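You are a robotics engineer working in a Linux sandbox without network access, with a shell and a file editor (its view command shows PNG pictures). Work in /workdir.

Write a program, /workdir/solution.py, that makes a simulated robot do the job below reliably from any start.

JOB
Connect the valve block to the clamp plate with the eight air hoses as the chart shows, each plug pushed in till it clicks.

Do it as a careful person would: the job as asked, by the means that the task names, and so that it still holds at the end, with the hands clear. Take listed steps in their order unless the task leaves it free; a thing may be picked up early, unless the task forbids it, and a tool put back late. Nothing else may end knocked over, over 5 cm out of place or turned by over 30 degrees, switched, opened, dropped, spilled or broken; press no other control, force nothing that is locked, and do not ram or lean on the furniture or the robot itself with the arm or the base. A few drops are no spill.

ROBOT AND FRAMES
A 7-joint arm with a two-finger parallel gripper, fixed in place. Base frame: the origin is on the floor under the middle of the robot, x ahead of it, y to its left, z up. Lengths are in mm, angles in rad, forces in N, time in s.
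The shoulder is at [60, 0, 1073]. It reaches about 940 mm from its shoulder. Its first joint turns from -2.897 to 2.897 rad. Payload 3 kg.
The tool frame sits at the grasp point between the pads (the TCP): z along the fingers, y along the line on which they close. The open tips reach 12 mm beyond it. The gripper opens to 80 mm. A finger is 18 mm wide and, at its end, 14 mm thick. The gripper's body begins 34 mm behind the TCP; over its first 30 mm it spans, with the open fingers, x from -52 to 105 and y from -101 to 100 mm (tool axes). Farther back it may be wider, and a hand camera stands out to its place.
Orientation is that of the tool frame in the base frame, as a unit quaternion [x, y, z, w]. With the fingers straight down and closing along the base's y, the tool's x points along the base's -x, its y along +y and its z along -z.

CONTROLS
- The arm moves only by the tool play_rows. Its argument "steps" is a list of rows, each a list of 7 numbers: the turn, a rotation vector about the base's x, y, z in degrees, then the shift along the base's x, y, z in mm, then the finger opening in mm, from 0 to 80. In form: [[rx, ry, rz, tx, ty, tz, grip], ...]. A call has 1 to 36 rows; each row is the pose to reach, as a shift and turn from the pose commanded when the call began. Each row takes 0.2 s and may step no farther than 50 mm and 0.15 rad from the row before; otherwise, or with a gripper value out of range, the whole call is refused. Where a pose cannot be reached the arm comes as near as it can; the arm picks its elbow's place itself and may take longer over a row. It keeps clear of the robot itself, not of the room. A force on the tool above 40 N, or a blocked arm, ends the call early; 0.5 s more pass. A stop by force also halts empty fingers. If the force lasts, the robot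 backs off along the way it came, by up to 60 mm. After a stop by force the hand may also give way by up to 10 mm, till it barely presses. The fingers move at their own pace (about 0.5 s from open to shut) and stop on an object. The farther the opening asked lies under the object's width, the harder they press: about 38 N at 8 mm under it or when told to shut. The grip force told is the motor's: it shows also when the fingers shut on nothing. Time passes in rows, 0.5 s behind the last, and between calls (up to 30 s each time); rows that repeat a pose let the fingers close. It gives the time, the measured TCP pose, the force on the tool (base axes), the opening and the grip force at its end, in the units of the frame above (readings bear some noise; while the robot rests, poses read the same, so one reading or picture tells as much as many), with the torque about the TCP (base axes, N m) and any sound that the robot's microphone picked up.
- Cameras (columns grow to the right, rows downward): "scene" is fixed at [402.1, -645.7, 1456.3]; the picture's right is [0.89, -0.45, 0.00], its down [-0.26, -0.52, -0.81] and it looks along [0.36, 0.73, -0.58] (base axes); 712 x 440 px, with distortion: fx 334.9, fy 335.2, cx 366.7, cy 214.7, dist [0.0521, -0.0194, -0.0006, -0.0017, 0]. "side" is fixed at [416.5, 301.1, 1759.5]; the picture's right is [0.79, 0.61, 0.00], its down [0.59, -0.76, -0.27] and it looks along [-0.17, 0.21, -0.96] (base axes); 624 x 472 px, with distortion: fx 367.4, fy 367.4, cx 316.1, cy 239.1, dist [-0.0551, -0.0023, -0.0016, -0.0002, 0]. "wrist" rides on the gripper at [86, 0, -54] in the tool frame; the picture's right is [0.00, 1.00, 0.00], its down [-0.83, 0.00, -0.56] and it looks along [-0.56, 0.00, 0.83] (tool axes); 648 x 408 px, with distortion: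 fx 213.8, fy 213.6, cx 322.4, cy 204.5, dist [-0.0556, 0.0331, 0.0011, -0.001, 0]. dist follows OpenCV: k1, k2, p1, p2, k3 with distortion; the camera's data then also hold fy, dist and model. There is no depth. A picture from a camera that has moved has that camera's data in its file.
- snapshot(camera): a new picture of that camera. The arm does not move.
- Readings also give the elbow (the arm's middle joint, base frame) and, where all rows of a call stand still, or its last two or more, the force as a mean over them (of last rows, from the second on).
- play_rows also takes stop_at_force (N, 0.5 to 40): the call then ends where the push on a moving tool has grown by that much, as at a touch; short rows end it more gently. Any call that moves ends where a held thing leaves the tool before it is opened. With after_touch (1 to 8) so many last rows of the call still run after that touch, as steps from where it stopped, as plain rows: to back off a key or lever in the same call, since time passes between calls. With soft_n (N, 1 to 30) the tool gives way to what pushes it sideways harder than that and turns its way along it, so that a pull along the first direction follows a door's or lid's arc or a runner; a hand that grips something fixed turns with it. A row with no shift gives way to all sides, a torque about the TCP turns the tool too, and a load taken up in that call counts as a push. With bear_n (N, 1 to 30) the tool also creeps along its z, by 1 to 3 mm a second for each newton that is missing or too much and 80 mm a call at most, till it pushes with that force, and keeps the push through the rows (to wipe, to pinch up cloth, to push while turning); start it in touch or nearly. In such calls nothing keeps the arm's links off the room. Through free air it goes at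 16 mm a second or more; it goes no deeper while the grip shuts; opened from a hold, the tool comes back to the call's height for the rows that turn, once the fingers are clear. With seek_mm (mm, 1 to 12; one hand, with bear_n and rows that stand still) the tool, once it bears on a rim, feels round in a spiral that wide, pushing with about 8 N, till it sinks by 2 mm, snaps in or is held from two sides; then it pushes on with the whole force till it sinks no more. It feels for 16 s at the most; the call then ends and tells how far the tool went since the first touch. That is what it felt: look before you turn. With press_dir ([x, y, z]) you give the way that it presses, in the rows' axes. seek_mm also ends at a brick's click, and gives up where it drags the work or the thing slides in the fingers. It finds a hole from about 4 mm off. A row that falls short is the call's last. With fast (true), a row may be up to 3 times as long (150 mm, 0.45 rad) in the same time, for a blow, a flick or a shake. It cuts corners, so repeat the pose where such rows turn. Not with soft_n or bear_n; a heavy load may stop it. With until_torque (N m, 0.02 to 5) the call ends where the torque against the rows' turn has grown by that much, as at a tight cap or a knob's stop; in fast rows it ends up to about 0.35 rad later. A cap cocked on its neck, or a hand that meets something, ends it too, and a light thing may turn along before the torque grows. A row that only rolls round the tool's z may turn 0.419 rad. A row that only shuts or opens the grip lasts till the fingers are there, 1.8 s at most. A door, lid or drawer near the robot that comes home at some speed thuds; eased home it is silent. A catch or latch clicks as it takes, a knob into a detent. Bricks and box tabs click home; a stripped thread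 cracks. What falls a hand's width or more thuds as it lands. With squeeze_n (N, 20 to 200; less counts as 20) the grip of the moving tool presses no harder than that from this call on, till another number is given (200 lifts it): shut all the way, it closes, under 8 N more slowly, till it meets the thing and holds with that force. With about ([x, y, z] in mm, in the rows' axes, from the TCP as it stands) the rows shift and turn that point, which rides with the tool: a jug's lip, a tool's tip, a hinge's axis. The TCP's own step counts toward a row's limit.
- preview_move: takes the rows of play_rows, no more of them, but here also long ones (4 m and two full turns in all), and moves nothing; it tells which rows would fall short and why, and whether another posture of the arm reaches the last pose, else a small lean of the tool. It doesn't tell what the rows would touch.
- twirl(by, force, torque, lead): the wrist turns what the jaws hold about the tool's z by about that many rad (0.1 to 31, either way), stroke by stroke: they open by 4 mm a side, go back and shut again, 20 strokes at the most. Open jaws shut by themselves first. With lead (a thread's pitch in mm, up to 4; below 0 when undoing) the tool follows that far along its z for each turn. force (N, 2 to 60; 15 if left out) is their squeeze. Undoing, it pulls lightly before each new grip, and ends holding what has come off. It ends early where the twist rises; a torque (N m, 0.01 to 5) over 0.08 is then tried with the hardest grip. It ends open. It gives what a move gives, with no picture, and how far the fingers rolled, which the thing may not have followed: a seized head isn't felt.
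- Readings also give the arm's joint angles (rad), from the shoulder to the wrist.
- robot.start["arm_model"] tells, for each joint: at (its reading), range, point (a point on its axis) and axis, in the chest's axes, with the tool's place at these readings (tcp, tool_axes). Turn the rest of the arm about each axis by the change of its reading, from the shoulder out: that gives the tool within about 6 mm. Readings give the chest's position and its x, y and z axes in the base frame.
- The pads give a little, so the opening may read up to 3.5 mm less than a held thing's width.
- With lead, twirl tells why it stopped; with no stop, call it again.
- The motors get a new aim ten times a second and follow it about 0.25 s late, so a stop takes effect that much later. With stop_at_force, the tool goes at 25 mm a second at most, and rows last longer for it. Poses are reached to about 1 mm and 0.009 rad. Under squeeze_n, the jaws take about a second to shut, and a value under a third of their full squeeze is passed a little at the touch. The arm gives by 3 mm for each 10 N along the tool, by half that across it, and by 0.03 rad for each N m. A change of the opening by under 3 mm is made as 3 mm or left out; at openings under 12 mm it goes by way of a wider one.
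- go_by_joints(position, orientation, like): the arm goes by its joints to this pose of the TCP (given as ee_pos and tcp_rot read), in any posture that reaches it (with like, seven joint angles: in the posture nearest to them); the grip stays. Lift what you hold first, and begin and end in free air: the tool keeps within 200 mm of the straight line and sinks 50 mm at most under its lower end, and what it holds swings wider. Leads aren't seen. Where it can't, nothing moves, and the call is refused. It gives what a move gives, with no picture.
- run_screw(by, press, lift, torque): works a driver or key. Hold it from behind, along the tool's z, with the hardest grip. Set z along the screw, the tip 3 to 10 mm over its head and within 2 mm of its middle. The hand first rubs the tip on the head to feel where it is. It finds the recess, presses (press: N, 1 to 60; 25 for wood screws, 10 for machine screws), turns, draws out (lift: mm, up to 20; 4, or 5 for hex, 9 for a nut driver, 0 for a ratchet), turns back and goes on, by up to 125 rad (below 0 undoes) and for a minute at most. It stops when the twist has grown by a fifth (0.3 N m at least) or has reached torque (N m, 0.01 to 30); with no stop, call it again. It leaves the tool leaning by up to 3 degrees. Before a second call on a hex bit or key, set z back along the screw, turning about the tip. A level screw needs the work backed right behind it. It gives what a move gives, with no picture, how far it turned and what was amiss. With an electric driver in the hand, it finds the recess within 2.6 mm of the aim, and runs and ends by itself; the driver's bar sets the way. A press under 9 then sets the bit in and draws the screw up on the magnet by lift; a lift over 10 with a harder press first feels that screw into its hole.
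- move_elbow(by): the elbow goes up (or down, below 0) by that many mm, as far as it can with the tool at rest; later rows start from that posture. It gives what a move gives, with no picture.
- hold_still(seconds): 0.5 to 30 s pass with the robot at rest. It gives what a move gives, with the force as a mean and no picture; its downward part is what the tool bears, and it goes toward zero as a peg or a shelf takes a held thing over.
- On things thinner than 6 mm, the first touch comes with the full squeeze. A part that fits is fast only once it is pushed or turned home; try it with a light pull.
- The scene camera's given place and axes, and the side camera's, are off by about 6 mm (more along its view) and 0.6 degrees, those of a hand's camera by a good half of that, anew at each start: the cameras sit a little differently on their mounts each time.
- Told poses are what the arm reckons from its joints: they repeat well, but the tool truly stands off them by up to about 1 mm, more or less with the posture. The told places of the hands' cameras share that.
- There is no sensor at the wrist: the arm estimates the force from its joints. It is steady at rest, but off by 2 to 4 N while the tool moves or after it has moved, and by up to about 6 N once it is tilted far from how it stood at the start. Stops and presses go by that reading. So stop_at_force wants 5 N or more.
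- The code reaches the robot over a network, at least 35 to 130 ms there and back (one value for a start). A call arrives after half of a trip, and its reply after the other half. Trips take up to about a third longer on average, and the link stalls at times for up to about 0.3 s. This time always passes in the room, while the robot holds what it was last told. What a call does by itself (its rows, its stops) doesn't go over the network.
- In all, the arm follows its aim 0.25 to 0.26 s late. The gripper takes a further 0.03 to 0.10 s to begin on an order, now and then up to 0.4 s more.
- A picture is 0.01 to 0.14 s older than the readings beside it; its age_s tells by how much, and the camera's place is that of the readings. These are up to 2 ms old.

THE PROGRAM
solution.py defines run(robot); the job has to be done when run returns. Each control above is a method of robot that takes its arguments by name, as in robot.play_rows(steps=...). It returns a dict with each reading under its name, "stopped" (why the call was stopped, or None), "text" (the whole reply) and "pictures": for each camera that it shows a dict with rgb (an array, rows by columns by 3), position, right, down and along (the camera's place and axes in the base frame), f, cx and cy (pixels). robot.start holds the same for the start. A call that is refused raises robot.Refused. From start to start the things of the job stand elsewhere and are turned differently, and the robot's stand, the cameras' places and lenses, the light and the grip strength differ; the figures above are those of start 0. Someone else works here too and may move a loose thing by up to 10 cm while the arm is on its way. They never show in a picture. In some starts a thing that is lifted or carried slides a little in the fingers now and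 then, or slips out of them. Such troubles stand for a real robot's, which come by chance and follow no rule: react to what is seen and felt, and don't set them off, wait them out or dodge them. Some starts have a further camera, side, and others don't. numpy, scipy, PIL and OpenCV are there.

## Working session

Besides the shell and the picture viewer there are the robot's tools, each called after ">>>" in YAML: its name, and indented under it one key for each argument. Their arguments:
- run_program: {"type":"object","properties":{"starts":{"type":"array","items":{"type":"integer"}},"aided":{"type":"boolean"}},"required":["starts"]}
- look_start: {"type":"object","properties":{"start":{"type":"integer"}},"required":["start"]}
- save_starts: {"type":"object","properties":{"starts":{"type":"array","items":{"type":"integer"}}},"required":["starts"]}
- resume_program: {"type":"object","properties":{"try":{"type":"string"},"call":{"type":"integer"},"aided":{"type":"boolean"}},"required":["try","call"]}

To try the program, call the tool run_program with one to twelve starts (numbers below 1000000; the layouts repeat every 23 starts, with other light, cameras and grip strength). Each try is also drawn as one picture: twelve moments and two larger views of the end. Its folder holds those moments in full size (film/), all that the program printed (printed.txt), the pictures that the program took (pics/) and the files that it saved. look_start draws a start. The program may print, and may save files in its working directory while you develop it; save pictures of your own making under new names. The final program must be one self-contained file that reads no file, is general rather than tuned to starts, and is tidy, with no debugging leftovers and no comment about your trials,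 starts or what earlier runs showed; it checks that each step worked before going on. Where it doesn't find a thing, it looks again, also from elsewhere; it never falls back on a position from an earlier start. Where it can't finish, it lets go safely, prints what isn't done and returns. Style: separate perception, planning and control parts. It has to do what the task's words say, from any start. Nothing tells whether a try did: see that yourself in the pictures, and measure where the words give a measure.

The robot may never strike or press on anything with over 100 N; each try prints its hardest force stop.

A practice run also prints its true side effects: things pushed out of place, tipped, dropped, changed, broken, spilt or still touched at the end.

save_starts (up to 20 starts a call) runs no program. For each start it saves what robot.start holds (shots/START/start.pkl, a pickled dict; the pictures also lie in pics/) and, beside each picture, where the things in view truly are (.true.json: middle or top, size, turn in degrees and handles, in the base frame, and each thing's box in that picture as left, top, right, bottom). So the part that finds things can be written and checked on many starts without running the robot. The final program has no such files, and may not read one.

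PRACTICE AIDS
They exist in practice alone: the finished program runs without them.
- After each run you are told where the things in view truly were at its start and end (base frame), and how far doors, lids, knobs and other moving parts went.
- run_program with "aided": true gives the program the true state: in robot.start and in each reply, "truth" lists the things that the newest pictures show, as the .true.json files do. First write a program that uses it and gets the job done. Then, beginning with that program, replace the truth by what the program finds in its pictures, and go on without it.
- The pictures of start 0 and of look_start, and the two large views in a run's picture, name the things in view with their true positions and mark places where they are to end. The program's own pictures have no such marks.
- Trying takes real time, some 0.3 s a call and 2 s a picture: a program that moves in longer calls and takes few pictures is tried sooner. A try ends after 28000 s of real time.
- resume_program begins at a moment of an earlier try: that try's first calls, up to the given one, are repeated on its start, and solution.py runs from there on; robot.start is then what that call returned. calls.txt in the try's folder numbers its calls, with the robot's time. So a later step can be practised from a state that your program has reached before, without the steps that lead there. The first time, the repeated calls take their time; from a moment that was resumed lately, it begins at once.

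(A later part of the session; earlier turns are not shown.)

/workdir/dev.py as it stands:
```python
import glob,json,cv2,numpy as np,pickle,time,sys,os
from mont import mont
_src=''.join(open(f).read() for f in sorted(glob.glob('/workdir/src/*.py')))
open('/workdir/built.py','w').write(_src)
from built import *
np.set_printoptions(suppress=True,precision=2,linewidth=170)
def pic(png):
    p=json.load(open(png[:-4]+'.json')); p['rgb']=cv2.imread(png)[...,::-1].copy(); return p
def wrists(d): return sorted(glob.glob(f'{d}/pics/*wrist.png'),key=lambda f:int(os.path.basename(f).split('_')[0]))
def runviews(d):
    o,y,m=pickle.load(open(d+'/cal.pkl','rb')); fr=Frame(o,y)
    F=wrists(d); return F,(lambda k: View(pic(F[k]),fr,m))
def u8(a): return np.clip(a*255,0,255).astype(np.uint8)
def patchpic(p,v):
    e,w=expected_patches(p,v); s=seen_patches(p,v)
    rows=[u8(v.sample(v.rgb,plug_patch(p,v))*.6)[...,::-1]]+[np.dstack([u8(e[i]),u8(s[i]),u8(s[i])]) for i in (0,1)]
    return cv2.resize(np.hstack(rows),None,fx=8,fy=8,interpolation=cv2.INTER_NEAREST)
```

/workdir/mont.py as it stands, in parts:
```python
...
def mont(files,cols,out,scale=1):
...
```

>>> run_program:
  starts: [16,0,29,43]
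  aided: true

```text
start 16: the program ran to its end; ended at 281 s after 162 calls; force stops 2, the hardest at 47 N; side effects: none; picture: runs/014_start16/film.png
truly, at the start (base frame, mm): blue air hose middle [284.0, 366.0, 744.0]; blue hose plug middle [24.0, 355.0, 747.0], turned -88.0 degrees; blue hose plug middle [544.0, 376.0, 747.0], turned -89.0 degrees; yellow air hose middle [280.0, 406.0, 744.0]; yellow hose plug middle [20.0, 406.0, 747.0], turned -92.0 degrees; yellow hose plug middle [540.0, 406.0, 747.0], turned -91.0 degrees; blue air hose middle [280.0, 434.0, 744.0]; blue hose plug middle [20.0, 434.0, 747.0], turned -90.0 degrees; blue hose plug middle [540.0, 434.0, 747.0], turned -91.0 degrees; yellow air hose middle [280.0, 462.0, 744.0]; yellow hose plug middle [20.0, 462.0, 747.0], turned -92.0 degrees; yellow hose plug middle [540.0, 462.0, 747.0], turned -91.0 degrees; blue air hose middle [280.0, 490.0, 744.0]; blue hose plug middle [20.0, 490.0, 747.0], turned -90.0 degrees; blue hose plug middle [540.0, 490.0, 747.0], turned -91.0 degrees; yellow air hose middle [280.0, 518.0, 744.0]
truly, at the end (base frame, mm): blue air hose middle [284.0, 366.0, 744.0]; blue hose plug middle [24.0, 355.0, 747.0], turned -88.0 degrees; blue hose plug middle [544.0, 376.0, 747.0], turned -89.0 degrees; yellow air hose middle [280.0, 406.0, 744.0]; yellow hose plug middle [20.0, 406.0, 747.0], turned -92.0 degrees; yellow hose plug middle [540.0, 406.0, 747.0], turned -91.0 degrees; blue air hose middle [280.0, 434.0, 744.0]; blue hose plug middle [20.0, 434.0, 747.0], turned -90.0 degrees; blue hose plug middle [540.0, 434.0, 747.0], turned -91.0 degrees; yellow air hose middle [280.0, 462.0, 744.0]; yellow hose plug middle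 [20.0, 462.0, 747.0], turned -92.0 degrees; yellow hose plug middle [540.0, 462.0, 747.0], turned -91.0 degrees; blue air hose middle [280.0, 488.0, 744.0]; blue hose plug middle [20.0, 479.0, 748.0], turned -87.0 degrees; blue hose plug middle [540.0, 494.0, 748.0], turned 92.0 degrees; yellow air hose middle [245.0, 536.0, 745.0]
valve 1 yellow clicked
clamp B yellow clicked
valve 1 blue clicked

start 0: the program ran to its end; ended at 272 s after 140 calls; force stops 0; side effects: none; picture: runs/014_start0/film.png
truly, at the start (base frame, mm): blue air hose middle [270.0, 423.0, 744.0]; blue hose plug middle [10.0, 419.0, 747.0], turned -89.0 degrees; blue hose plug middle [530.0, 428.0, 747.0], turned -90.0 degrees; yellow air hose middle [280.0, 456.0, 744.0]; yellow hose plug middle [20.0, 456.0, 747.0], turned -92.0 degrees; yellow hose plug middle [540.0, 456.0, 747.0], turned -92.0 degrees; blue air hose middle [280.0, 484.0, 744.0]; blue hose plug middle [20.0, 484.0, 747.0], turned -95.0 degrees; blue hose plug middle [540.0, 484.0, 747.0], turned -107.0 degrees; yellow air hose middle [280.0, 512.0, 744.0]; yellow hose plug middle [20.0, 512.0, 747.0], turned -92.0 degrees; yellow hose plug middle [540.0, 512.0, 747.0], turned -92.0 degrees; blue air hose middle [280.0, 540.0, 744.0]; blue hose plug middle [20.0, 540.0, 747.0], turned -95.0 degrees; blue hose plug middle [540.0, 540.0, 747.0], turned -104.0 degrees; yellow air hose middle [356.0, 596.0, 747.0]
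truly, at the end (base frame, mm): blue air hose middle [270.0, 423.0, 744.0]; blue hose plug middle [10.0, 419.0, 747.0], turned -89.0 degrees; blue hose plug middle [530.0, 428.0, 747.0], turned -90.0 degrees; yellow air hose middle [280.0, 456.0, 744.0]; yellow hose plug middle [20.0, 456.0, 747.0], turned -92.0 degrees; yellow hose plug middle [540.0, 456.0, 747.0], turned -92.0 degrees; blue air hose middle [280.0, 484.0, 744.0]; blue hose plug middle [20.0, 484.0, 748.0], turned -92.0 degrees; blue hose plug middle [540.0, 484.0, 747.0], turned -117.0 degrees; yellow air hose middle [280.0, 512.0, 744.0]; yellow hose plug middle [20.0, 512.0, 747.0], turned -92.0 degrees; yellow hose plug middle [540.0, 512.0, 747.0], turned -92.0 degrees; blue air hose middle [280.0, 540.0, 744.0]; blue hose plug middle [20.0, 539.0, 747.0], turned -98.0 degrees; blue hose plug middle [540.0, 540.0, 748.0], turned -109.0 degrees; yellow air hose middle [347.0, 607.0, 746.0]
valve 1 yellow clicked
valve 1 blue clicked

start 29: the program ran to its end; ended at 227 s after 100 calls; force stops 0; side effects: none; picture: runs/014_start29/film.png
truly, at the start (base frame, mm): blue air hose middle [353.0, 364.0, 744.0]; blue hose plug middle [94.0, 371.0, 747.0], turned -92.0 degrees; blue hose plug middle [613.0, 358.0, 747.0], turned -93.0 degrees; yellow air hose middle [380.0, 406.0, 744.0]; yellow hose plug middle [120.0, 406.0, 747.0], turned -92.0 degrees; yellow hose plug middle [640.0, 406.0, 747.0], turned -91.0 degrees; blue air hose middle [380.0, 434.0, 744.0]; blue hose plug middle [120.0, 434.0, 747.0], turned -90.0 degrees; blue hose plug middle [640.0, 434.0, 747.0], turned -91.0 degrees; yellow air hose middle [380.0, 462.0, 744.0]; yellow hose plug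 middle [120.0, 462.0, 747.0], turned -92.0 degrees; yellow hose plug middle [640.0, 462.0, 747.0], turned -91.0 degrees; blue air hose middle [380.0, 490.0, 744.0]; blue hose plug middle [120.0, 490.0, 747.0], turned -90.0 degrees; blue hose plug middle [640.0, 490.0, 747.0], turned -91.0 degrees; yellow air hose middle [380.0, 518.0, 744.0]
truly, at the end (base frame, mm): blue air hose middle [353.0, 364.0, 744.0]; blue hose plug middle [94.0, 371.0, 747.0], turned -92.0 degrees; blue hose plug middle [613.0, 358.0, 747.0], turned -93.0 degrees; yellow air hose middle [380.0, 406.0, 744.0]; yellow hose plug middle [120.0, 406.0, 747.0], turned -92.0 degrees; yellow hose plug middle [640.0, 406.0, 747.0], turned -91.0 degrees; blue air hose middle [380.0, 434.0, 744.0]; blue hose plug middle [120.0, 434.0, 747.0], turned -90.0 degrees; blue hose plug middle [640.0, 434.0, 747.0], turned -91.0 degrees; yellow air hose middle [380.0, 462.0, 744.0]; yellow hose plug middle [120.0, 462.0, 747.0], turned -92.0 degrees; yellow hose plug middle [640.0, 462.0, 747.0], turned -91.0 degrees; blue air hose middle [380.0, 490.0, 744.0]; blue hose plug middle [120.0, 490.0, 747.0], turned -96.0 degrees; blue hose plug middle [640.0, 490.0, 747.0], turned -100.0 degrees; yellow air hose middle [380.0, 520.0, 744.0]
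valve 1 yellow clicked

start 43: the program ran to its end; ended at 310 s after 175 calls; force stops 2, the hardest at 51 N; side effects: none; picture: runs/014_start43/film.png
truly, at the start (base frame, mm): blue air hose middle [280.0, 378.0, 744.0]; blue hose plug middle [20.0, 378.0, 747.0], turned -90.0 degrees; blue hose plug middle [540.0, 378.0, 747.0], turned -91.0 degrees; yellow air hose middle [348.0, 402.0, 744.0]; yellow hose plug middle [88.0, 399.0, 747.0], turned -92.0 degrees; yellow hose plug middle [608.0, 405.0, 747.0], turned -91.0 degrees; blue air hose middle [268.0, 430.0, 744.0]; blue hose plug middle [8.0, 433.0, 747.0], turned -91.0 degrees; blue hose plug middle [528.0, 428.0, 747.0], turned -92.0 degrees; yellow air hose middle [280.0, 462.0, 744.0]; yellow hose plug middle [20.0, 462.0, 747.0], turned -92.0 degrees; yellow hose plug middle [540.0, 462.0, 747.0], turned -91.0 degrees; blue air hose middle [280.0, 490.0, 744.0]; blue hose plug middle [20.0, 490.0, 747.0], turned -90.0 degrees; blue hose plug middle [540.0, 490.0, 747.0], turned -91.0 degrees; yellow air hose middle [280.0, 518.0, 744.0]
truly, at the end (base frame, mm): blue air hose middle [280.0, 378.0, 744.0]; blue hose plug middle [20.0, 378.0, 747.0], turned -90.0 degrees; blue hose plug middle [540.0, 378.0, 747.0], turned -91.0 degrees; yellow air hose middle [348.0, 402.0, 744.0]; yellow hose plug middle [88.0, 399.0, 747.0], turned -92.0 degrees; yellow hose plug middle [608.0, 405.0, 747.0], turned -91.0 degrees; blue air hose middle [268.0, 430.0, 744.0]; blue hose plug middle [8.0, 433.0, 747.0], turned -91.0 degrees; blue hose plug middle [528.0, 428.0, 747.0], turned -92.0 degrees; yellow air hose middle [280.0, 462.0, 744.0]; yellow hose plug middle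 [20.0, 462.0, 747.0], turned -92.0 degrees; yellow hose plug middle [540.0, 462.0, 747.0], turned -91.0 degrees; blue air hose middle [280.0, 486.0, 744.0]; blue hose plug middle [20.0, 490.0, 748.0], turned 112.0 degrees; blue hose plug middle [540.0, 487.0, 748.0], turned 97.0 degrees; yellow air hose middle [244.0, 527.0, 746.0]
clamp B blue clicked
valve 1 blue clicked
```

```bash
cd /workdir && cut -c1-230 runs/014_start16/log.txt | head -150
```

```text
    #1 4s n16 ([ 147.9  390.6 1153.3] y77.1 p-10.1 r0.2) F [-2.  0. -0.] o 80.0 0.0   
    #2 pic 1
    #3 6s n8 ([121.4 549.3 942.2] y89.8 p-0.3 r-0.3) F [-1.  0.  0.] o 80.0 0.1   
    #4 pic 2
    #5 8s n5 ([ 279.5 -140.1  240.6] y90.2 p-14.7 r0.1) F [-1.  0. -1.] o 80.0 0.1   
    #6 pic 3
    #7 10s n8 ([400.  -79.9 140.2] y124.9 p15.0 r0.2) F [-2.  1.  2.] o 80.0 0.2   
    #8 pic 4
    #9 12s n7 ([440.4 -70.1 119.5] y90.4 p12.1 r0.0) F [-3.  0.  2.] o 80.0 0.1   
    #10 pic 5
    #11 15s n9 ([119.3 -59.9 119.4] y89.6 p5.1 r-0.4) F [-0.  1.  1.] o 80.0 0.2   
    #12 pic 6
    #13 16s n6 ([160.4 -79.6 141.2] y55.1 p9.8 r0.4) F [-2.  1.  1.] o 80.0 0.0   
    #14 pic 7
    #15 18s n7 ([280.4 -72.4 159. ] y90.0 p0.2 r0.1) F [-2.  1.  0.] o 80.0 0.1   
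    #16 pic 8
    #17 23s n9 ([279.5 -49.7 280.8] y89.8 p55.0 r-0.2) F [1. 2. 2.] o 80.0 0.0   
    #18 pic 9
    #19 26s n12 ([ 280.7 -125.1  231.9] y89.9 p-17.9 r0.1) F [-1.  0.  0.] o 80.0 0.0   
    #20 pic 10
SURVEY call 20 pic 10 wall 26 seated []
TASK [<y [ 73.8 -61.9   7.5] y182 p0.0 m0.91>, [0, 1]]
  > examine [<y [ 73.8 -61.9   7.5] y182 p0.0 m0.91>]
    #21 36s n15 ([ 29.3 -63.9  94.6] y182.6 p-15.2 r-0.1) F [2. 0. 2.] o 50.0 0.0   
    #22 pic 11
    #23 37s n4 ([ 74.6 -62.3  75.7] y182.3 p0.1 r-0.0) F [-1.  1.  2.] o 50.0 0.0   
    #24 pic 12
  < examine [<y [ 73.7 -63.    7.2] y182 p-5.0 m0.91>, _] 
  gaps [23.  37.5] pinned False
  > plug_in [Grasp([ 73.  -63.4  14.8] y182.2 p-5.0 r-3.0) o24.0 s0 c3.0, <y [ 73.7 -63.    7.2] y182 p-5.0 m0.91>, [0, 1]]
  > take [Grasp([ 73.  -63.4  14.8] y182.2 p-5.0 r-3.0) o24.0 s0 c3.0]
    #25 39s n4 ([ 70.3 -65.2  34.9] y181.9 p-4.9 r-3.1) F [0. 2. 2.] o 24.0 0.1   
    #26 40s n2 ([ 71.2 -64.4  34. ] y182.3 p-5.2 r-3.0) F [-1.  1.  1.] o 24.0 0.0   
    #27 41s n5 ([ 72.9 -63.3  15.1] y182.3 p-5.2 r-3.0) F [-0. -1.  2.] o 24.0 0.0 {'stop_at_force': 10.0}  
    #28 42s n2 ([ 72.9 -63.3  15.1] y182.3 p-5.2 r-3.0) F [-0. -1.  2.] o 13.4 36.8   
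  < take True 
    #29 pic 13
  < check_hold Hold [-0.4  0.   7.8] p-2.4 [Hold [0.1 0.  8. ] p-0.2]
    #30 47s n18 ([ 34.5 -60.2  95.2] y90.0 p-0.2 r0.1) F [ 0.  2. -1.] o 13.4 36.7   
    #31 pic 14
  < check_hold Hold [-0.7 -0.   6.5] p-2.7 [Hold [0.1 0.  8. ] p-0.2]
    #32 48s n4 ([ 34.  -41.2  55.6] y89.6 p0.1 r-0.1) F [-1. -0.  1.] o 13.4 36.7   
    #33 50s n5 ([ 33.7 -34.7  37.8] y90.2 p-0.1 r-0.1) F [-1.  0.  2.] o 13.4 36.9 {'stop_at_force': 12.0}  
    #34 pic 15
    #35 68s n3 ([ 33.5 -18.   37.6] y90.2 p-3.4 r1.5) F [-1. -2.  2.] o 13.4 36.4 {'bear_n': 28.0, 'seek_mm': 4.0} STOP stopped in row 3: it sank and bears again, or is held from two sides; the commanded pose is now the measured o
    #36 pic 16
    #37 70s n2 ([ 33.6 -18.   37.5] y90.2 p-3.4 r1.5) F [-1. -0.  1.] o 21.5 0.0   
    #38 71s n5 ([ 34.9 -14.1  94.3] y90.2 p-3.2 r0.1) F [-0.  1.  0.] o 21.5 0.1   
  < plug_in True 
    #39 73s n8 ([ 280.1 -124.7  232.8] y90.3 p-18.1 r-0.2) F [-1. -1. -0.] o 79.9 0.0   
    #40 pic 17
SURVEY call 40 pic 17 wall 73 seated [(0, 1)]
   Hose[<y [448.5 -53.    7.5] y22 p0.0 m0.84> port (0, 1) doubt 0.00]
TASK [<y [448.5 -53.    7.5] y22 p0.0 m0.84>, [1, 3]]
  > examine [<y [448.5 -53.    7.5] y22 p0.0 m0.84>]
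    #41 81s n11 ([490.6 -35.5 108.1] y22.0 p-5.0 r0.2) F [-2.  1.  1.] o 49.9 0.0   
    #42 pic 18
    #43 83s n3 ([449.1 -52.7  75.4] y22.2 p-0.1 r0.1) F [-0.  1.  1.] o 49.9 0.1   
    #44 pic 19
  < examine [<y [449.1 -51.7   7.8] y22 p-5.7 m0.93>, _] 
  gaps [37.5 32. ] pinned False
  > plug_in [Grasp([446.5 -53.7  16.2] y22.2 p-5.7 r6.0) o24.0 s-4 c6.0, <y [449.1 -51.7   7.8] y22 p-5.7 m0.93>, [1, 3]]
  > take [Grasp([446.5 -53.7  16.2] y22.2 p-5.7 r6.0) o24.0 s-4 c6.0]
    #45 84s n5 ([449.  -54.3  35.2] y22.0 p-5.6 r6.0) F [-1. -1.  2.] o 23.9 0.0   
    #46 86s n2 ([449.9 -54.5  36.6] y22.5 p-5.6 r6.0) F [-2. -0.  1.] o 23.9 0.0   
    #47 87s n6 ([446.3 -53.9  15.8] y22.0 p-5.6 r5.9) F [-0.  1.  3.] o 23.9 0.1 {'stop_at_force': 10.0}  
    #48 88s n2 ([446.3 -54.   15.7] y22.0 p-5.6 r5.9) F [-0.  1.  3.] o 13.4 37.3   
  < take True 
    #49 pic 20
  < check_hold Hold [-4.9  0.   7.7] p-2.5 [Hold [-4.3  0.   7.6] p0.0]
    #50 92s n14 ([422.3 -63.9  95.5] y89.9 p-0.1 r0.1) F [-0.  1.  1.] o 13.4 36.9   
    #51 pic 21
  < check_hold Hold [-4.7 -0.   8. ] p-2.1 [Hold [-4.3  0.   7.6] p0.0]
    #52 94s n4 ([421.1 -45.2  54.8] y90.4 p-0.1 r0.1) F [-1.  1.  1.] o 13.4 37.5   
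    #53 95s n5 ([422.3 -39.1  38.6] y89.9 p0.0 r-0.2) F [-1.  1.  0.] o 13.4 36.3 {'stop_at_force': 12.0}  
    #54 96s n2 ([421.5 -39.4  37. ] y90.3 p-0.0 r-0.2) F [-1.  0.  1.] o 13.4 37.6   
    #55 pic 22
    #56 102s n3 ([421.4 -22.9  35.9] y90.7 p-3.2 r0.5) F [-1.  1. -0.] o 13.6 36.9 {'bear_n': 28.0, 'seek_mm': 4.0} STOP stopped in row 3: it sank and bears again, or is held from two sides; the commanded pose is now the measured 
    #57 pic 23
  > press_home [Hold [-4.3  0.   7.6] p0.0, [1, 3]]
    #58 103s n2 ([421.5 -22.9  35.6] y90.7 p-3.4 r0.5) F [-1.  0.  0.] o 21.6 0.2   
    #59 104s n4 ([421.8 -53.   38.1] y90.1 p0.0 r0.2) F [-0.  2.  2.] o 21.6 0.1   
    #60 pic 24
    #61 106s n2 ([421.8 -53.2  38. ] y90.1 p-0.1 r0.2) F [-0.  1.  2.] o 5.2 37.0   
    #62 107s n3 ([423.4 -50.   35.6] y89.9 p-1.1 r0.5) F [ -5. -29.   4.] o 5.2 37.6 {'bear_n': 30.0}  
  < press_home False 
    #63 109s n2 ([423.1 -52.1  36.1] y89.8 p-1.5 r0.6) F [0. 1. 0.] o 21.2 0.1   
    #64 111s n5 ([422.6 -37.1  96.2] y90.3 p-0.0 r-0.5) F [-2.  2.  0.] o 21.2 0.0   
  < plug_in False 
    #65 112s n6 ([ 279.6 -125.1  231.8] y90.0 p-17.6 r-0.2) F [-0.  1. -1.] o 79.7 0.1   
    #66 pic 25
SURVEY call 66 pic 25 wall 110 seated [(0, 1)]
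   Hose[<y [431.4 -14.2   7.5] y85 p0.0 m0.81> port (0, 1) doubt 0.00]
TASK [<y [431.4 -14.2   7.5] y85 p0.0 m0.81>, [1, 3]]
  > examine [<y [431.4 -14.2   7.5] y85 p0.0 m0.81>]
    #67 120s n7 ([435.1  20.9 124.3] y84.4 p4.5 r-0.0) F [-2.  0.  1.] o 49.7 0.0   
    #68 pic 26
    #69 121s n3 ([419.7 -16.9  75. ] y86.9 p0.3 r0.3) F [-0.  1.  0.] o 49.7 0.0   
    #70 pic 27
  < examine [<y [420.5 -22.2  25. ] y87 p-3.7 m0.77>, _] 
  gaps [37.5  2.5] pinned False
  > shift [Grasp([418.3 -48.1  35.3] y80.8 p0.0 r0.0) o16.0 s-26 c2.6, <y [420.5 -22.2  25. ] y87 p-3.7 m0.77>, <y [427.6 -54.1   7.5] y50 p0.0 m0.00>]
  > take [Grasp([418.3 -48.1  35.3] y80.8 p0.0 r0.0) o16.0 s-26 c2.6]
    #71 123s n5 ([417.9 -48.2  55.4] y80.8 p-0.2 r-0.0) F [-1.  1.  1.] o 15.7 0.1   
    #72 125s n6 ([418.3 -48.2  35.2] y80.8 p0.2 r-0.1) F [-1.  1.  2.] o 15.7 0.1 {'stop_at_force': 10.0}  
    #73 126s n2 ([418.2 -48.2  35.1] y80.9 p0.2 r-0.1) F [-1.  1.  2.] o 6.0 36.6   
  < take True 
    #74 128s n10 ([416.2 -50.3  53.8] y80.7 p-0.1 r0.1) F [ 2.  8. -8.] o 4.8 36.8  STOP stopped in row 4: the force on the tool passed its limit at 47 N (the readings are from after the stop); the c {'stops so far': '1, the harde
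    #75 130s n2 ([416.  -50.4  53.3] y80.6 p-0.1 r0.1) F [-1.  0.  0.] o 13.0 0.0   {'stops so far': '1, the hardest at 47 N'}
    #76 131s n4 ([417.  -49.7  98. ] y80.6 p-0.0 r0.0) F [-1. -0.  2.] o 13.0 0.1   {'stops so far': '1, the hardest at 47 N'}
  < shift False 
    #77 133s n6 ([ 280.  -125.6  231.8] y89.7 p-17.6 r-0.0) F [0. 0. 0.] o 80.0 0.1   {'stops so far': '1, the hardest at 47 N'}
    #78 pic 28
SURVEY call 78 pic 28 wall 126 seated [(0, 1)]
   Hose[<y [429.3 -16.2   7.5] y82 p0.0 m0.78> port (0, 1) doubt 0.00]
TASK [<y [429.3 -16.2   7.5] y82 p0.0 m0.78>, [1, 3]]
  > examine [<y [429.3 -16.2   7.5] y82 p0.0 m0.78>]
    #79 140s n7 ([435.6  29.5 108.5] y82.0 p-5.6 r0.0) F [-1.  0.  0.] o 50.0 0.0   {'stops so far': '1, the hardest at 47 N'}
    #80 pic 29
    #81 141s n3 ([418.7 -20.9  75.3] y83.9 p0.4 r-0.2) F [-1.  1.  0.] o 50.0 0.0   {'stops so far': '1, the hardest at 47 N'}
    #82 pic 30
  < examine [<y [419.  -23.5  21.9] y84 p-2.6 m0.68>, _] 
  gaps [37.5  2.5] pinned False
  > shift [Grasp([415.2 -49.2  31.9] y75.2 p0.0 r0.0) o16.0 s-26 c2.6, <y [419.  -23.5  21.9] y84 p-2.6 m0.68>, <y [423.5 -55.7   7.5] y50 p0.0 m0.00>]
  > take [Grasp([415.2 -49.2  31.9] y75.2 p0.0 r0.0) o16.0 s-26 c2.6]
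    #83 143s n5 ([414.9 -49.7  52. ] y75.2 p0.1 r0.3) F [-1.  1.  2.] o 16.0 0.0   {'stops so far': '1, the hardest at 47 N'}
    #84 145s n6 ([415.5 -48.4  32.2] y75.2 p-0.2 r-0.1) F [0. 1. 2.] o 16.0 0.0 {'stop_at_force': 10.0}  {'stops so far': '1, the hardest at 47 N'}
    #85 146s n2 ([415.2 -48.5  32.2] y75.3 p-0.2 r-0.1) F [-1.  0.  2.] o 7.0 36.9   {'stops so far': '1, the hardest at 47 N'}
  < take True 
    #86 148s n9 ([406.4 -90.   60.4] y41.3 p-0.1 r-0.1) F [0. 1. 1.] o 4.8 37.0   {'stops so far': '1, the hardest at 47 N'}
    #87 150s n3 ([405.9 -89.7  32.7] y40.9 p0.1 r0.1) F [-1.  1.  0.] o 4.8 36.7   {'stops so far': '1, the hardest at 47 N'}
    #88 151s n5 ([406.1 -89.7  17. ] y40.9 p0.1 r0.1) F [-0.  1.  2.] o 4.8 37.0 {'stop_at_force': 6.0}  {'stops so far': '1, the hardest at 47 N'}
    #89 152s n2 ([405.9 -89.6  16.8] y40.9 p-0.0 r0.0) F [-1.  1.  2.] o 12.8 0.1   {'stops so far': '1, the hardest at 47 N'}
    #90 154s n5 ([405.7 -89.9  94.6] y40.9 p0.1 r-0.0) F [ 0.  0. -1.] o 12.8 0.1   {'stops so far': '1, the hardest at 47 N'}
  < shift True 
    #91 156s n9 ([ 280.1 -124.9  232. ] y90.1 p-18.1 r0.1) F [-0.  1. -2.] o 79.4 0.0   {'stops so far': '1, the hardest at 47 N'}
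    #92 pic 31
SURVEY call 92 pic 31 wall 148 seated [(0, 1)]
   Hose[<b [532.9 -96.1   7.5] y-0 p0.0 m0.93> port None doubt 0.04]
   Hose[<y [425.6 -70.9   7.5] y40 p0.0 m0.93> port (0, 1) doubt 0.00]
TASK [<y [425.6 -70.9   7.5] y40 p0.0 m0.93>, [1, 3]]
  > examine [<y [425.6 -70.9   7.5] y40 p0.0 m0.93>]
    #93 164s n9 ([459.1 -43.2  95.2] y39.9 p-14.9 r-0.1) F [-2.  0.  0.] o 49.4 0.0   {'stops so far': '1, the hardest at 47 N'}
    #94 pic 32
    #95 165s n4 ([425.6 -68.9  75.4] y40.8 p0.0 r0.1) F [0. 1. 2.] o 49.4 0.2   {'stops so far': '1, the hardest at 47 N'}
    #96 pic 33
  < examine [<y [425.8 -69.9   8.6] y41 p-5.8 m0.90>, _] 
  gaps [37.5 14. ] pinned False
  > plug_in [Grasp([429.2 -66.6  16.1] y40.7 p-5.8 r6.0) o21.7 s4 c6.0, <y [425.8 -69.9   8.6] y41 p-5.8 m0.90>, [1, 3]]
  > take [Grasp([429.2 -66.6  16.1] y40.7 p-5.8 r6.0) o21.7 s4 c6.0]
```

```bash
cd /workdir && cat mont.py; ls runs/014_start16 | head -40
```

```text
import cv2,sys,numpy as np
def mont(files,cols,out,scale=1):
    ims=[cv2.imread(f) if isinstance(f,str) else f for f in files]
    h=max(i.shape[0] for i in ims);w=max(i.shape[1] for i in ims)
    rows=(len(ims)+cols-1)//cols
    M=np.zeros((rows*h,cols*w,3),np.uint8)
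    for k,i in enumerate(ims):
        M[k//cols*h:k//cols*h+i.shape[0],k%cols*w:k%cols*w+i.shape[1]]=i
    if scale!=1: M=cv2.resize(M,None,fx=scale,fy=scale,interpolation=cv2.INTER_CUBIC if scale>1 else cv2.INTER_AREA)
    cv2.imwrite(out,M)
if __name__=='__main__':
    mont(sys.argv[4:],int(sys.argv[2]),sys.argv[1],float(sys.argv[3]))
cal.pkl
calls.txt
film
film.png
log.txt
map_0020.jpg
map_0040.jpg
map_0066.jpg
map_0078.jpg
map_0092.jpg
map_0113.jpg
map_0133.jpg
map_0140.jpg
map_0147.jpg
map_0162.jpg
pics
printed.txt
solution.py
state_113.pkl
state_133.pkl
state_140.pkl
state_147.pkl
state_162.pkl
state_20.pkl
state_40.pkl
state_66.pkl
state_78.pkl
state_92.pkl
```

```bash
cd /workdir && cat > lg.py <<'EOF'
import sys,re
# usage: lg.py dir [from to] ; compact view
d=sys.argv[1]; full=len(sys.argv)>2
lo,hi=(int(sys.argv[2]),int(sys.argv[3])) if full else (0,10**9)
cur=0
for l in open(d+'/log.txt'):
    l=l.rstrip()
    m=re.match(r'\s+#(\d+)',l)
    if m: cur=int(m.group(1))
    if not lo<=cur<=hi: continue
    l=re.sub(r"\{?'stops so far': '[^']*'\}?,?",'',l)
    l=l.replace('stopped in row','row').replace('it sank and bears again, or is held from two sides','sank').replace('the commanded pose is now the measured one','').replace('(the readings are from after the stop)','')
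    l=re.sub(r'; the c[ a-z]*','',l); l=re.sub(r' +',' ',l).replace('[ ','[').replace("'the tool went since the first touch'",'went').replace("'stop_at_force'",'saf').replace("'",'')
    if full or (m and ('STOP' in l or 'heard' in l or 'bear_n' in l or 'reach' in l)) or (not m and not l.startswith(' > ex') and not l.startswith(' > take') and not l.startswith(' < take True')):
        print(l[:210])
EOF
python3 lg.py runs/014_start16 | tail -n +38; python3 lg.py runs/014_start16 35 35;  python3 lg.py runs/014_start16 56 56; grep -n -A3 '^35\b\|^56\b' runs/014_start16/calls.txt | cut -c1-300 | head
```

```text
SURVEY call 92 pic 31 wall 148 seated [(0, 1)]
 Hose[<b [532.9 -96.1 7.5] y-0 p0.0 m0.93> port None doubt 0.04]
 Hose[<y [425.6 -70.9 7.5] y40 p0.0 m0.93> port (0, 1) doubt 0.00]
TASK [<y [425.6 -70.9 7.5] y40 p0.0 m0.93>, [1, 3]]
 < examine [<y [425.8 -69.9 8.6] y41 p-5.8 m0.90>, _]
 gaps [37.5 14. ] pinned False
 > plug_in [Grasp([429.2 -66.6 16.1] y40.7 p-5.8 r6.0) o21.7 s4 c6.0, <y [425.8 -69.9 8.6] y41 p-5.8 m0.90>, [1, 3]]
 < check_hold Hold [3.8 0. 7.7] p-1.4 [Hold [4. -0. 7.6] p-0.1]
 < check_hold Hold [3.7 -0. 8. ] p-1.3 [Hold [4. -0. 7.6] p-0.1]
 #108 183s n3 ([421.2 -10.2 37.4] y89.9 p-4.7 r1.0) F [-1. -0. 1.] o 13.8 36.8 {bear_n: 28.0, seek_mm: 4.0} STOP row 3: sank{went: [-0.2, 12.8, 1.0], heard: snap, 
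 < plug_in True
SURVEY call 113 pic 38 wall 182 seated [(0, 1), (1, 3)]
TASK [<b [24.6 -95.9 7.5] y180 p0.0 m0.95>, [0, 0]]
 < examine [<b [25. -97. 7.5] y180 p0.0 m0.97>, _]
 gaps [12. 33.5] pinned False
 > plug_in [Grasp([25. -95. 14.] y180.2 p0.0 r-3.0) o19.2 s0 c8.0, <b [25. -97. 7.5] y180 p0.0 m0.97>, [0, 0]]
 < check_hold Hold [0.2 -0. 5.9] p0.6 [Hold [0.4 0. 5.8] p0.1]
 < check_hold Hold [-0.1 -0. 4.7] p0.8 [Hold [0.4 0. 5.8] p0.1]
 #128 216s n3 ([-0.6 -18. 35.8] y90.2 p-1.9 r0.1) F [1. -2. -1.] o 13.8 37.0 {bear_n: 28.0, seek_mm: 4.0} STOP row 3: sank{went: [-0.1, 10.3, 0.2], heard: snap, 
 < plug_in True
SURVEY call 133 pic 45 wall 219 seated [(0, 0), (0, 1), (1, 3)]
 Hose[<b [431. -102.5 7.5] y8 p0.0 m0.95> port (0, 0) doubt 0.00]
TASK [<b [431. -102.5 7.5] y8 p0.0 m0.95>, [1, 2]]
 < examine [<b [431.2 -101.6 7.5] y9 p0.0 m0.96>, _]
 gaps [30. 9.] pinned False
SURVEY call 140 pic 48 wall 233 seated [(0, 0), (0, 1), (1, 3)]
 Hose[<b [431.3 -102.3 7.5] y8 p0.0 m0.94> port (0, 0) doubt 0.00]
TASK [<b [431.3 -102.3 7.5] y8 p0.0 m0.94>, [1, 2]]
 < examine [<b [431.3 -101.8 7.5] y9 p0.0 m0.96>, _]
 gaps [30. 9.] pinned False
SURVEY call 147 pic 51 wall 245 seated [(0, 0), (0, 1), (1, 3)]
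 Hose[<b [431.5 -102.4 7.5] y8 p0.0 m0.94> port (0, 0) doubt 0.00]
TASK [<b [431.5 -102.4 7.5] y8 p0.0 m0.94>, [1, 2]]
 < examine [<b [431.3 -101.5 7.5] y9 p0.0 m0.96>, _]
 gaps [30. 9.] pinned False
 > shift [Grasp([293.5 -121.8 13. ] y6.0 p0.0 r0.0) o15.7 s-140 c14.0, <b [431.3 -101.5 7.5] y9 p0.0 m0.96>, <b [363.9 -55.9 7.5] y22 p0.0 m0.00>]
 #157 273s n3 ([251.3 -107.6 56.7] y19.0 p0.6 r0.4) F [13. 6. -2.] o 5.5 37.2 STOP row 2: the force on the tool passed its limit at 41 N 
 #158 275s n12 ([253.1 -108.7 46.4] y18.8 p0.9 r0.5) F [5. 4. -1.] o 5.5 36.6 {saf: 6.0} STOP row 5: the force on the tool changed by as much as was asked
 < shift True
SURVEY call 162 pic 54 wall 280 seated [(0, 0), (0, 1), (1, 3)]
 Hose[<b [385.2 -56.4 7.5] y29 p0.0 m0.95> port (0, 0) doubt 0.00]
 #35 68s n3 ([33.5 -18. 37.6] y90.2 p-3.4 r1.5) F [-1. -2. 2.] o 13.4 36.4 {bear_n: 28.0, seek_mm: 4.0} STOP row 3: sank{went: [-0.2, 13.9, 0.2], heard: snap}
 #56 102s n3 ([421.4 -22.9 35.9] y90.7 p-3.2 r0.5) F [-1. 1. -0.] o 13.6 36.9 {bear_n: 28.0, seek_mm: 4.0} STOP row 3: sank{went: [-0.4, 10.6, -0.8]}
35:35 68.2 s play_rows
36-36 68.3 s snapshot
37-37 69.5 s play_rows
38-38 71.0 s play_rows
--
56:56 101.8 s play_rows
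57-57 101.9 s snapshot
58-58 102.9 s play_rows
59-59 104.2 s play_rows
```

```bash
cd /workdir && python3 -c "
from dev import *
F=wrists('runs/014_start16')
ims=[cv2.resize(cv2.imread(F[k])[150:340,200:450],None,fx=2,fy=2,interpolation=cv2.INTER_CUBIC) for k in (15,16,22,23,24,21)]
mont(ims,3,'v/a.png')"
```

```text
(no output)
```

View /workdir/v/a.png

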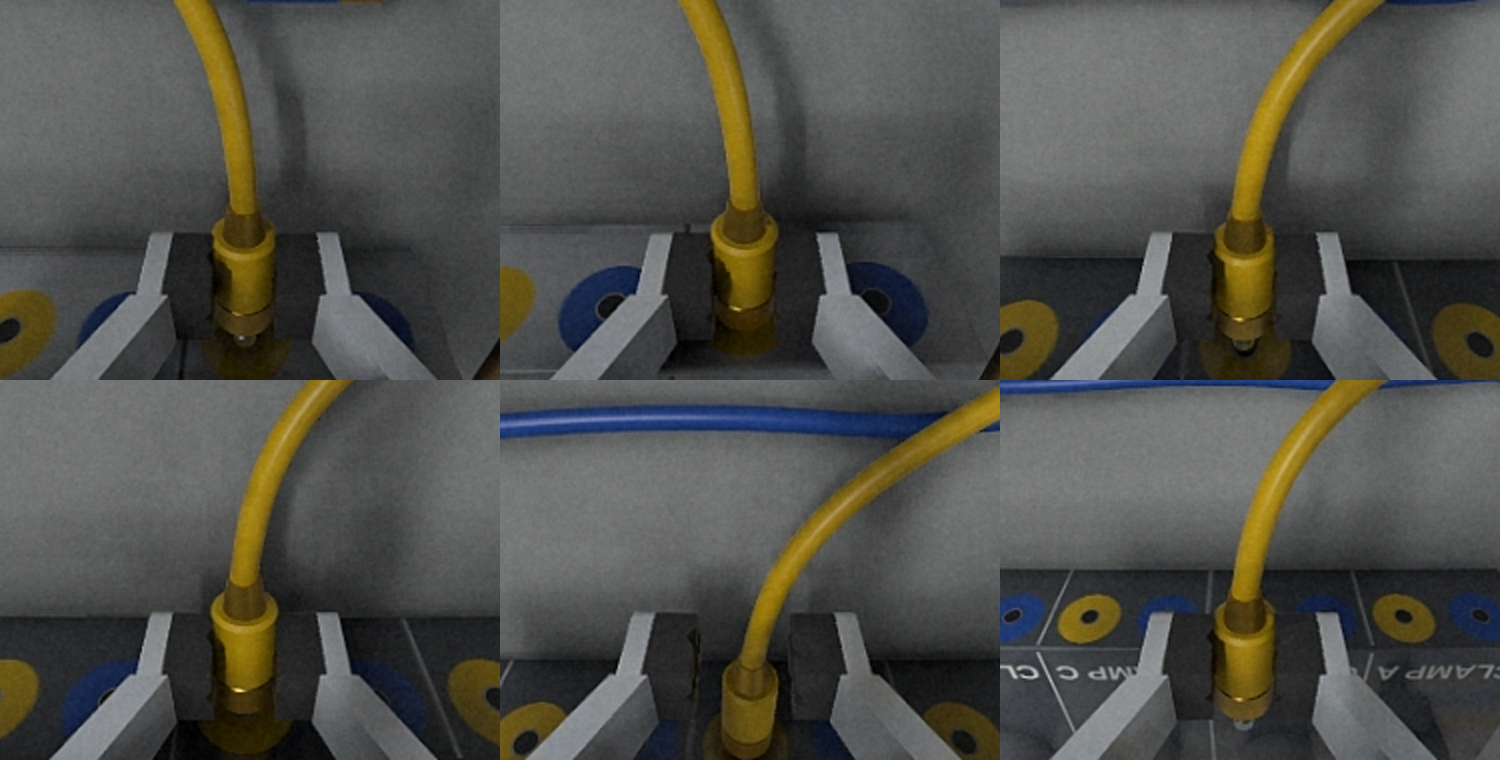

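```bash
cd /workdir && for s in 0 29 43; do echo == $s; python3 lg.py runs/014_start$s | grep -v 'Hose\[\|^SURVEY\|^TASK\|check_hold'; done
```

```text
== 0
 < examine [<y [9.3 -79. 7.5] y182 p0.0 m0.92>, _]
 gaps [24. 37.5] pinned False
 > plug_in [Grasp([9.3 -79.4 14.1] y181.8 p0.0 r-3.0) o24.0 s0 c3.0, <y [9.3 -79. 7.5] y182 p0.0 m0.92>, [0, 1]]
 #35 65s n3 ([35. -18.2 36.4] y91.9 p-2.2 r0.3) F [1. -3. 0.] o 13.9 38.0 {bear_n: 28.0, seek_mm: 4.0} STOP row 3: sank{went: [0.7, 9.6, 0.2], heard: snap}
 < plug_in True
 < examine [<y [452.6 -76.5 7.5] y14 p0.0 m0.85>, _]
 gaps [2.5 16.5] pinned False
 > shift [Grasp([336.3 -112. 13. ] y21.9 p0.0 r0.0) o13.9 s-122 c12.2, <y [452.6 -76.5 7.5] y14 p0.0 m0.85>, <y [433.9 -55.1 7.5] y13 p0.0 m0.00>]
 < shift True
 < examine [<y [433.7 -66.7 7.3] y26 p-5.5 m0.84>, _]
 gaps [2.5 2.5] pinned True
 > shift [Grasp([383.1 -90.5 17.4] y25.8 p0.0 r0.0) o16.0 s-56 c5.6, <y [433.7 -66.7 7.3] y26 p-5.5 m0.84>, <y [454.8 -109.2 7.5] y16 p0.0 m0.00>]
 < shift True
 < examine [<y [453.1 -106.8 8.6] y17 p-7.5 m0.87>, _]
 gaps [23. 33.] pinned False
 > plug_in [Grasp([454.1 -106.9 15.2] y17.2 p-7.5 r3.0) o24.0 s0 c3.0, <y [453.1 -106.8 8.6] y17 p-7.5 m0.87>, [1, 3]]
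 #82 148s n3 ([422.3 -24.9 35.3] y90.1 p-1.8 r0.7) F [0. -3. -0.] o 13.7 37.5 {bear_n: 28.0, seek_mm: 4.0} STOP row 3: sank{went: [0.1, 5.1, -0.7]}
 > press_home [Hold [0.7 0. 7.1] p0.1, [1, 3]]
 #88 153s n3 ([422.3 -47. 35.6] y90.1 p-1.1 r0.4) F [-4. -31. 5.] o 6.5 38.4 {bear_n: 30.0}
 < press_home False
 < plug_in False
 < examine None
 < examine [<y [420.3 -23.6 24.3] y87 p-4.0 m0.79>, _]
 gaps [37.5 2.5] pinned False
 > shift [Grasp([397.4 -123.2 20.2] y10.4 p0.0 r0.0) o13.2 s-104 c10.4, <y [420.3 -23.6 24.3] y87 p-4.0 m0.79>, <y [441.9 -118.6 7.5] y35 p0.0 m0.00>]
 < take False
 < shift False
 < examine None
 < examine [<y [420.1 -23.5 24.2] y86 p-3.3 m0.80>, _]
 gaps [37.5 2.5] pinned False
 > shift [Grasp([347.1 -120.1 13. ] y22.0 p0.0 r0.0) o12.0 s-152 c20.2, <y [420.1 -23.5 24.2] y86 p-3.3 m0.80>, <y [441.8 -119.3 7.5] y35 p0.0 m0.00>]
 #117 232s n6 ([347.6 -119.1 17.7] y22.2 p0.0 r0.1) F [0. 0. 2.] o 12.0 0.0 {saf: 10.0} STOP row 6: the force on the tool changed by as much as was asked
 < take False
 < shift False
 < examine [<b [-7.1 -128.4 7.5] y177 p0.0 m0.97>, _]
 gaps [13. 37.5] pinned False
 > plug_in [Grasp([-6.9 -126. 13. ] y176.7 p0.0 r0.0) o19.2 s0 c4.0, <b [-7.1 -128.4 7.5] y177 p0.0 m0.97>, [0, 0]]
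 #135 266s n3 ([0.1 -19.4 35. ] y90.1 p-1.1 r-0.2) F [1. -3. -0.] o 13.9 38.0 {bear_n: 28.0, seek_mm: 4.0} STOP row 3: sank{went: [-0.1, 9.2, 0.0], heard: snap}
 < plug_in True
== 29
 < examine [<y [17. -30.5 7.4] y179 p-5.1 m0.93>, _]
 gaps [37.5 27. ] pinned False
 > rake [([19. -12.8 14.6] y90.0 p12.0 r0.0), ([19. -50.3 14.6] y90.0 p12.0 r0.0)]
 < rake None
 < examine [<y [20.4 -67.2 7.5] y191 p0.0 m0.90>, _]
 gaps [13. 37.5] pinned False
 > plug_in [Grasp([20. -65.1 14. ] y190.6 p0.0 r-3.0) o19.2 s0 c7.0, <y [20.4 -67.2 7.5] y191 p0.0 m0.90>, [0, 1]]
 #45 83s n3 ([32.8 -17.2 35.7] y89.9 p-1.7 r0.1) F [-1. -1. -1.] o 14.0 27.9 {bear_n: 28.0, seek_mm: 4.0} STOP row 3: sank{went: [-0.9, 13.4, -0.2], heard: snap}
 < plug_in True
 < examine [<y [447.5 -50.2 6.7] y23 p-5.5 m0.92>, _]
 gaps [37.5 35. ] pinned False
 > plug_in [Grasp([442.3 -53.4 16.2] y23.0 p-5.5 r6.0) o24.0 s-7 c6.0, <y [447.5 -50.2 6.7] y23 p-5.5 m0.92>, [1, 3]]
 #66 121s n3 ([421.1 -26.5 34.6] y90.7 p-4.9 r0.2) F [1. -0. -2.] o 13.8 28.5 {bear_n: 28.0, seek_mm: 4.0} STOP row 3: sank{went: [-1.5, 9.3, -3.7]}
 > press_home [Hold [-7.4 -0. 8.5] p-0.1, [1, 3]]
 #72 127s n3 ([424.1 -50.5 35.9] y89.6 p-1.2 r0.4) F [-4. -25. 2.] o 4.7 28.3 {bear_n: 30.0}
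 < press_home False
 < plug_in False
 < examine None
 < examine None
 < examine None
 < examine None
 < examine None
 < examine None
== 43
 < examine [<y [65.6 -26.7 7.5] y179 p0.0 m0.93>, _]
 gaps [37.5 37.5] pinned False
 > rake [([97.5 -12.7 14.6] y90.0 p12.0 r0.0), ([97.5 -54. 14.6] y90.0 p12.0 r0.0)]
 < rake None
 < examine [<y [66.8 -66.4 7.5] y183 p0.0 m0.92>, _]
 gaps [11. 37.5] pinned False
 > shift [Grasp([110.5 -62.2 16.6] y-172.6 p0.0 r0.0) o14.4 s-44 c4.4, <y [66.8 -66.4 7.5] y183 p0.0 m0.92>, <y [66.7 -50.9 7.5] y181 p0.0 m0.00>]
 < shift True
 < examine [<y [66.8 -69.1 7.4] y184 p-5.2 m0.92>, _]
 gaps [11. 37.5] pinned False
 > shift [Grasp([110.4 -64.8 18. ] y-172.3 p0.0 r0.0) o14.2 s-44 c4.4, <y [66.8 -69.1 7.4] y184 p-5.2 m0.92>, <y [66.5 -53.7 7.5] y181 p0.0 m0.00>]
 < shift True
 < examine [<y [66.1 -73.7 7. ] y185 p-5.2 m0.92>, _]
 gaps [11. 37.5] pinned False
 > plug_in [Grasp([61.2 -72.1 14.7] y184.5 p-5.2 r-3.0) o19.2 s4 c8.5, <y [66.1 -73.7 7. ] y185 p-5.2 m0.92>, [0, 1]]
 #65 118s n5 ([60.8 -71.3 24. ] y184.6 p-5.3 r-2.9) F [0. -1. -1.] o 18.9 0.0 {saf: 10.0} STOP row 5: the force on the tool changed by as much as was asked
 #75 135s n3 ([33.3 -19.5 35.1] y90.3 p-2.4 r-0.2) F [-2. -3. -1.] o 13.8 35.3 {bear_n: 28.0, seek_mm: 4.0} STOP row 3: sank{went: [-0.7, 6.6, -1.6]}
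 > press_home [Hold [4.1 0. 8.1] p-0.2, [0, 1]]
 #82 141s n3 ([33.9 -44.3 35.9] y90.0 p-1.4 r-0.2) F [1. -31. 4.] o 7.0 35.6 {bear_n: 30.0}
 < press_home False
 < plug_in False
 < examine [<b [596.5 -77.4 7.5] y2 p0.0 m0.96>, _]
 gaps [37.5 37.5] pinned False
 > plug_in [Grasp([596.5 -77.7 14.1] y1.5 p0.0 r3.0) o24.0 s0 c3.0, <b [596.5 -77.4 7.5] y2 p0.0 m0.96>, [1, 2]]
 #101 178s n3 ([387.1 -17.3 37. ] y89.8 p-1.7 r0.2) F [-1. -2. -0.] o 13.5 35.0 {bear_n: 28.0, seek_mm: 4.0} STOP row 3: sank{went: [-1.7, 12.9, -0.1], heard: snap}
 < plug_in True
 < examine [<b [-25.5 -115.9 7.5] y178 p0.0 m0.97>, _]
 gaps [37.5 37.5] pinned False
 > plug_in [Grasp([-25.5 -115.9 13. ] y178.1 p0.0 r0.0) o24.0 s0 c0.0, <b [-25.5 -115.9 7.5] y178 p0.0 m0.97>, [0, 0]]
 #121 213s n3 ([-1. -17.1 34.9] y90.3 p-1.8 r0.3) F [1. -2. -2.] o 13.8 35.0 {bear_n: 28.0, seek_mm: 4.0} STOP row 3: sank{went: [-0.2, 10.1, -0.2], heard: snap}
 < plug_in True
 < examine [<y [532. -124.4 8.3] y-0 p-6.5 m0.90>, _]
 gaps [37.5 13. ] pinned False
 > plug_in [Grasp([532.6 -122. 13.8] y-0.1 p-6.5 r0.0) o19.2 s0 c4.0, <y [532. -124.4 8.3] y-0 p-6.5 m0.90>, [1, 3]]
 #141 255s n3 ([420.9 -25.4 32.5] y89.2 p-2.0 r-0.1) F [-1. -1. -2.] o 13.8 35.6 {bear_n: 28.0, seek_mm: 4.0} STOP row 3: sank{went: [-1.4, 4.5, -2.5]}
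 > press_home [Hold [-0.1 -0. 6.1] p-0.3, [1, 3]]
 #147 260s n3 ([424.1 -45.7 35.4] y90.2 p-1.5 r0.2) F [-6. -32. 6.] o 0.0 27.4 {bear_n: 30.0}
 < press_home False
 < plug_in False
 < examine [<y [431.1 -36.4 7.5] y29 p0.0 m0.79>, _]
 gaps [2.5 37.5] pinned False
 > rake [([429.4 -13.1 14.6] y90.0 p12.0 r0.0), ([429.4 -44.7 14.6] y90.0 p12.0 r0.0)]
 #156 279s n12 ([429.3 -14.2 44.4] y90.4 p11.7 r-0.0) F [0. -3. 1.] o 0.0 0.1 STOP row 12: the force on the tool passed its limit at 40 N ; the 
 #158 281s n7 ([430.2 -15. 38.9] y90.4 p11.9 r0.2) F [1. -1. -2.] o 0.0 0.0 {saf: 8.0} STOP row 4: the force on the tool passed its limit at 51 N 
 #159 283s n4 ([430.4 -42.2 32.5] y89.7 p12.3 r-0.2) F [-1. -0. -1.] o 0.0 0.2 {bear_n: 4.0} 
 < rake None
 < examine [<y [-4.3 -109.8 7.5] y178 p0.0 m0.93>, _]
 gaps [31.5 35. ] pinned False
 > plug_in [Grasp([-4.3 -109.8 13. ] y178.3 p0.0 r0.0) o24.0 s0 c0.0, <y [-4.3 -109.8 7.5] y178 p0.0 m0.93>, [0, 1]]
 #171 304s n18 ([11.6 -97.6 76. ] y156.9 p0.1 r-0.1) F [1. -2. -2.] o 0.0 24.8 STOP row 7: the held thing left the tool; 
 < plug_in False
```

```bash
cd /workdir && cat > maps.py <<'EOF'
import sys,glob
from mont import mont
# maps.py dir cols scale [idx...]
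F=sorted(glob.glob(sys.argv[1]+'/map_*.jpg'))
if len(sys.argv)>4: F=[F[int(k)] for k in sys.argv[4:]]
mont(F,int(sys.argv[2]),'v/m.png',float(sys.argv[3])); print(len(F))
EOF
python3 -c "
from mont import mont
import glob
fs=[]
for s in (16,0,29,43):
    F=sorted(glob.glob(f'runs/014_start{s}/map_*.jpg')); fs+=[F[1],F[-2]]
mont(fs,2,'v/m.png',0.85)"
```

```text
(no output)
```

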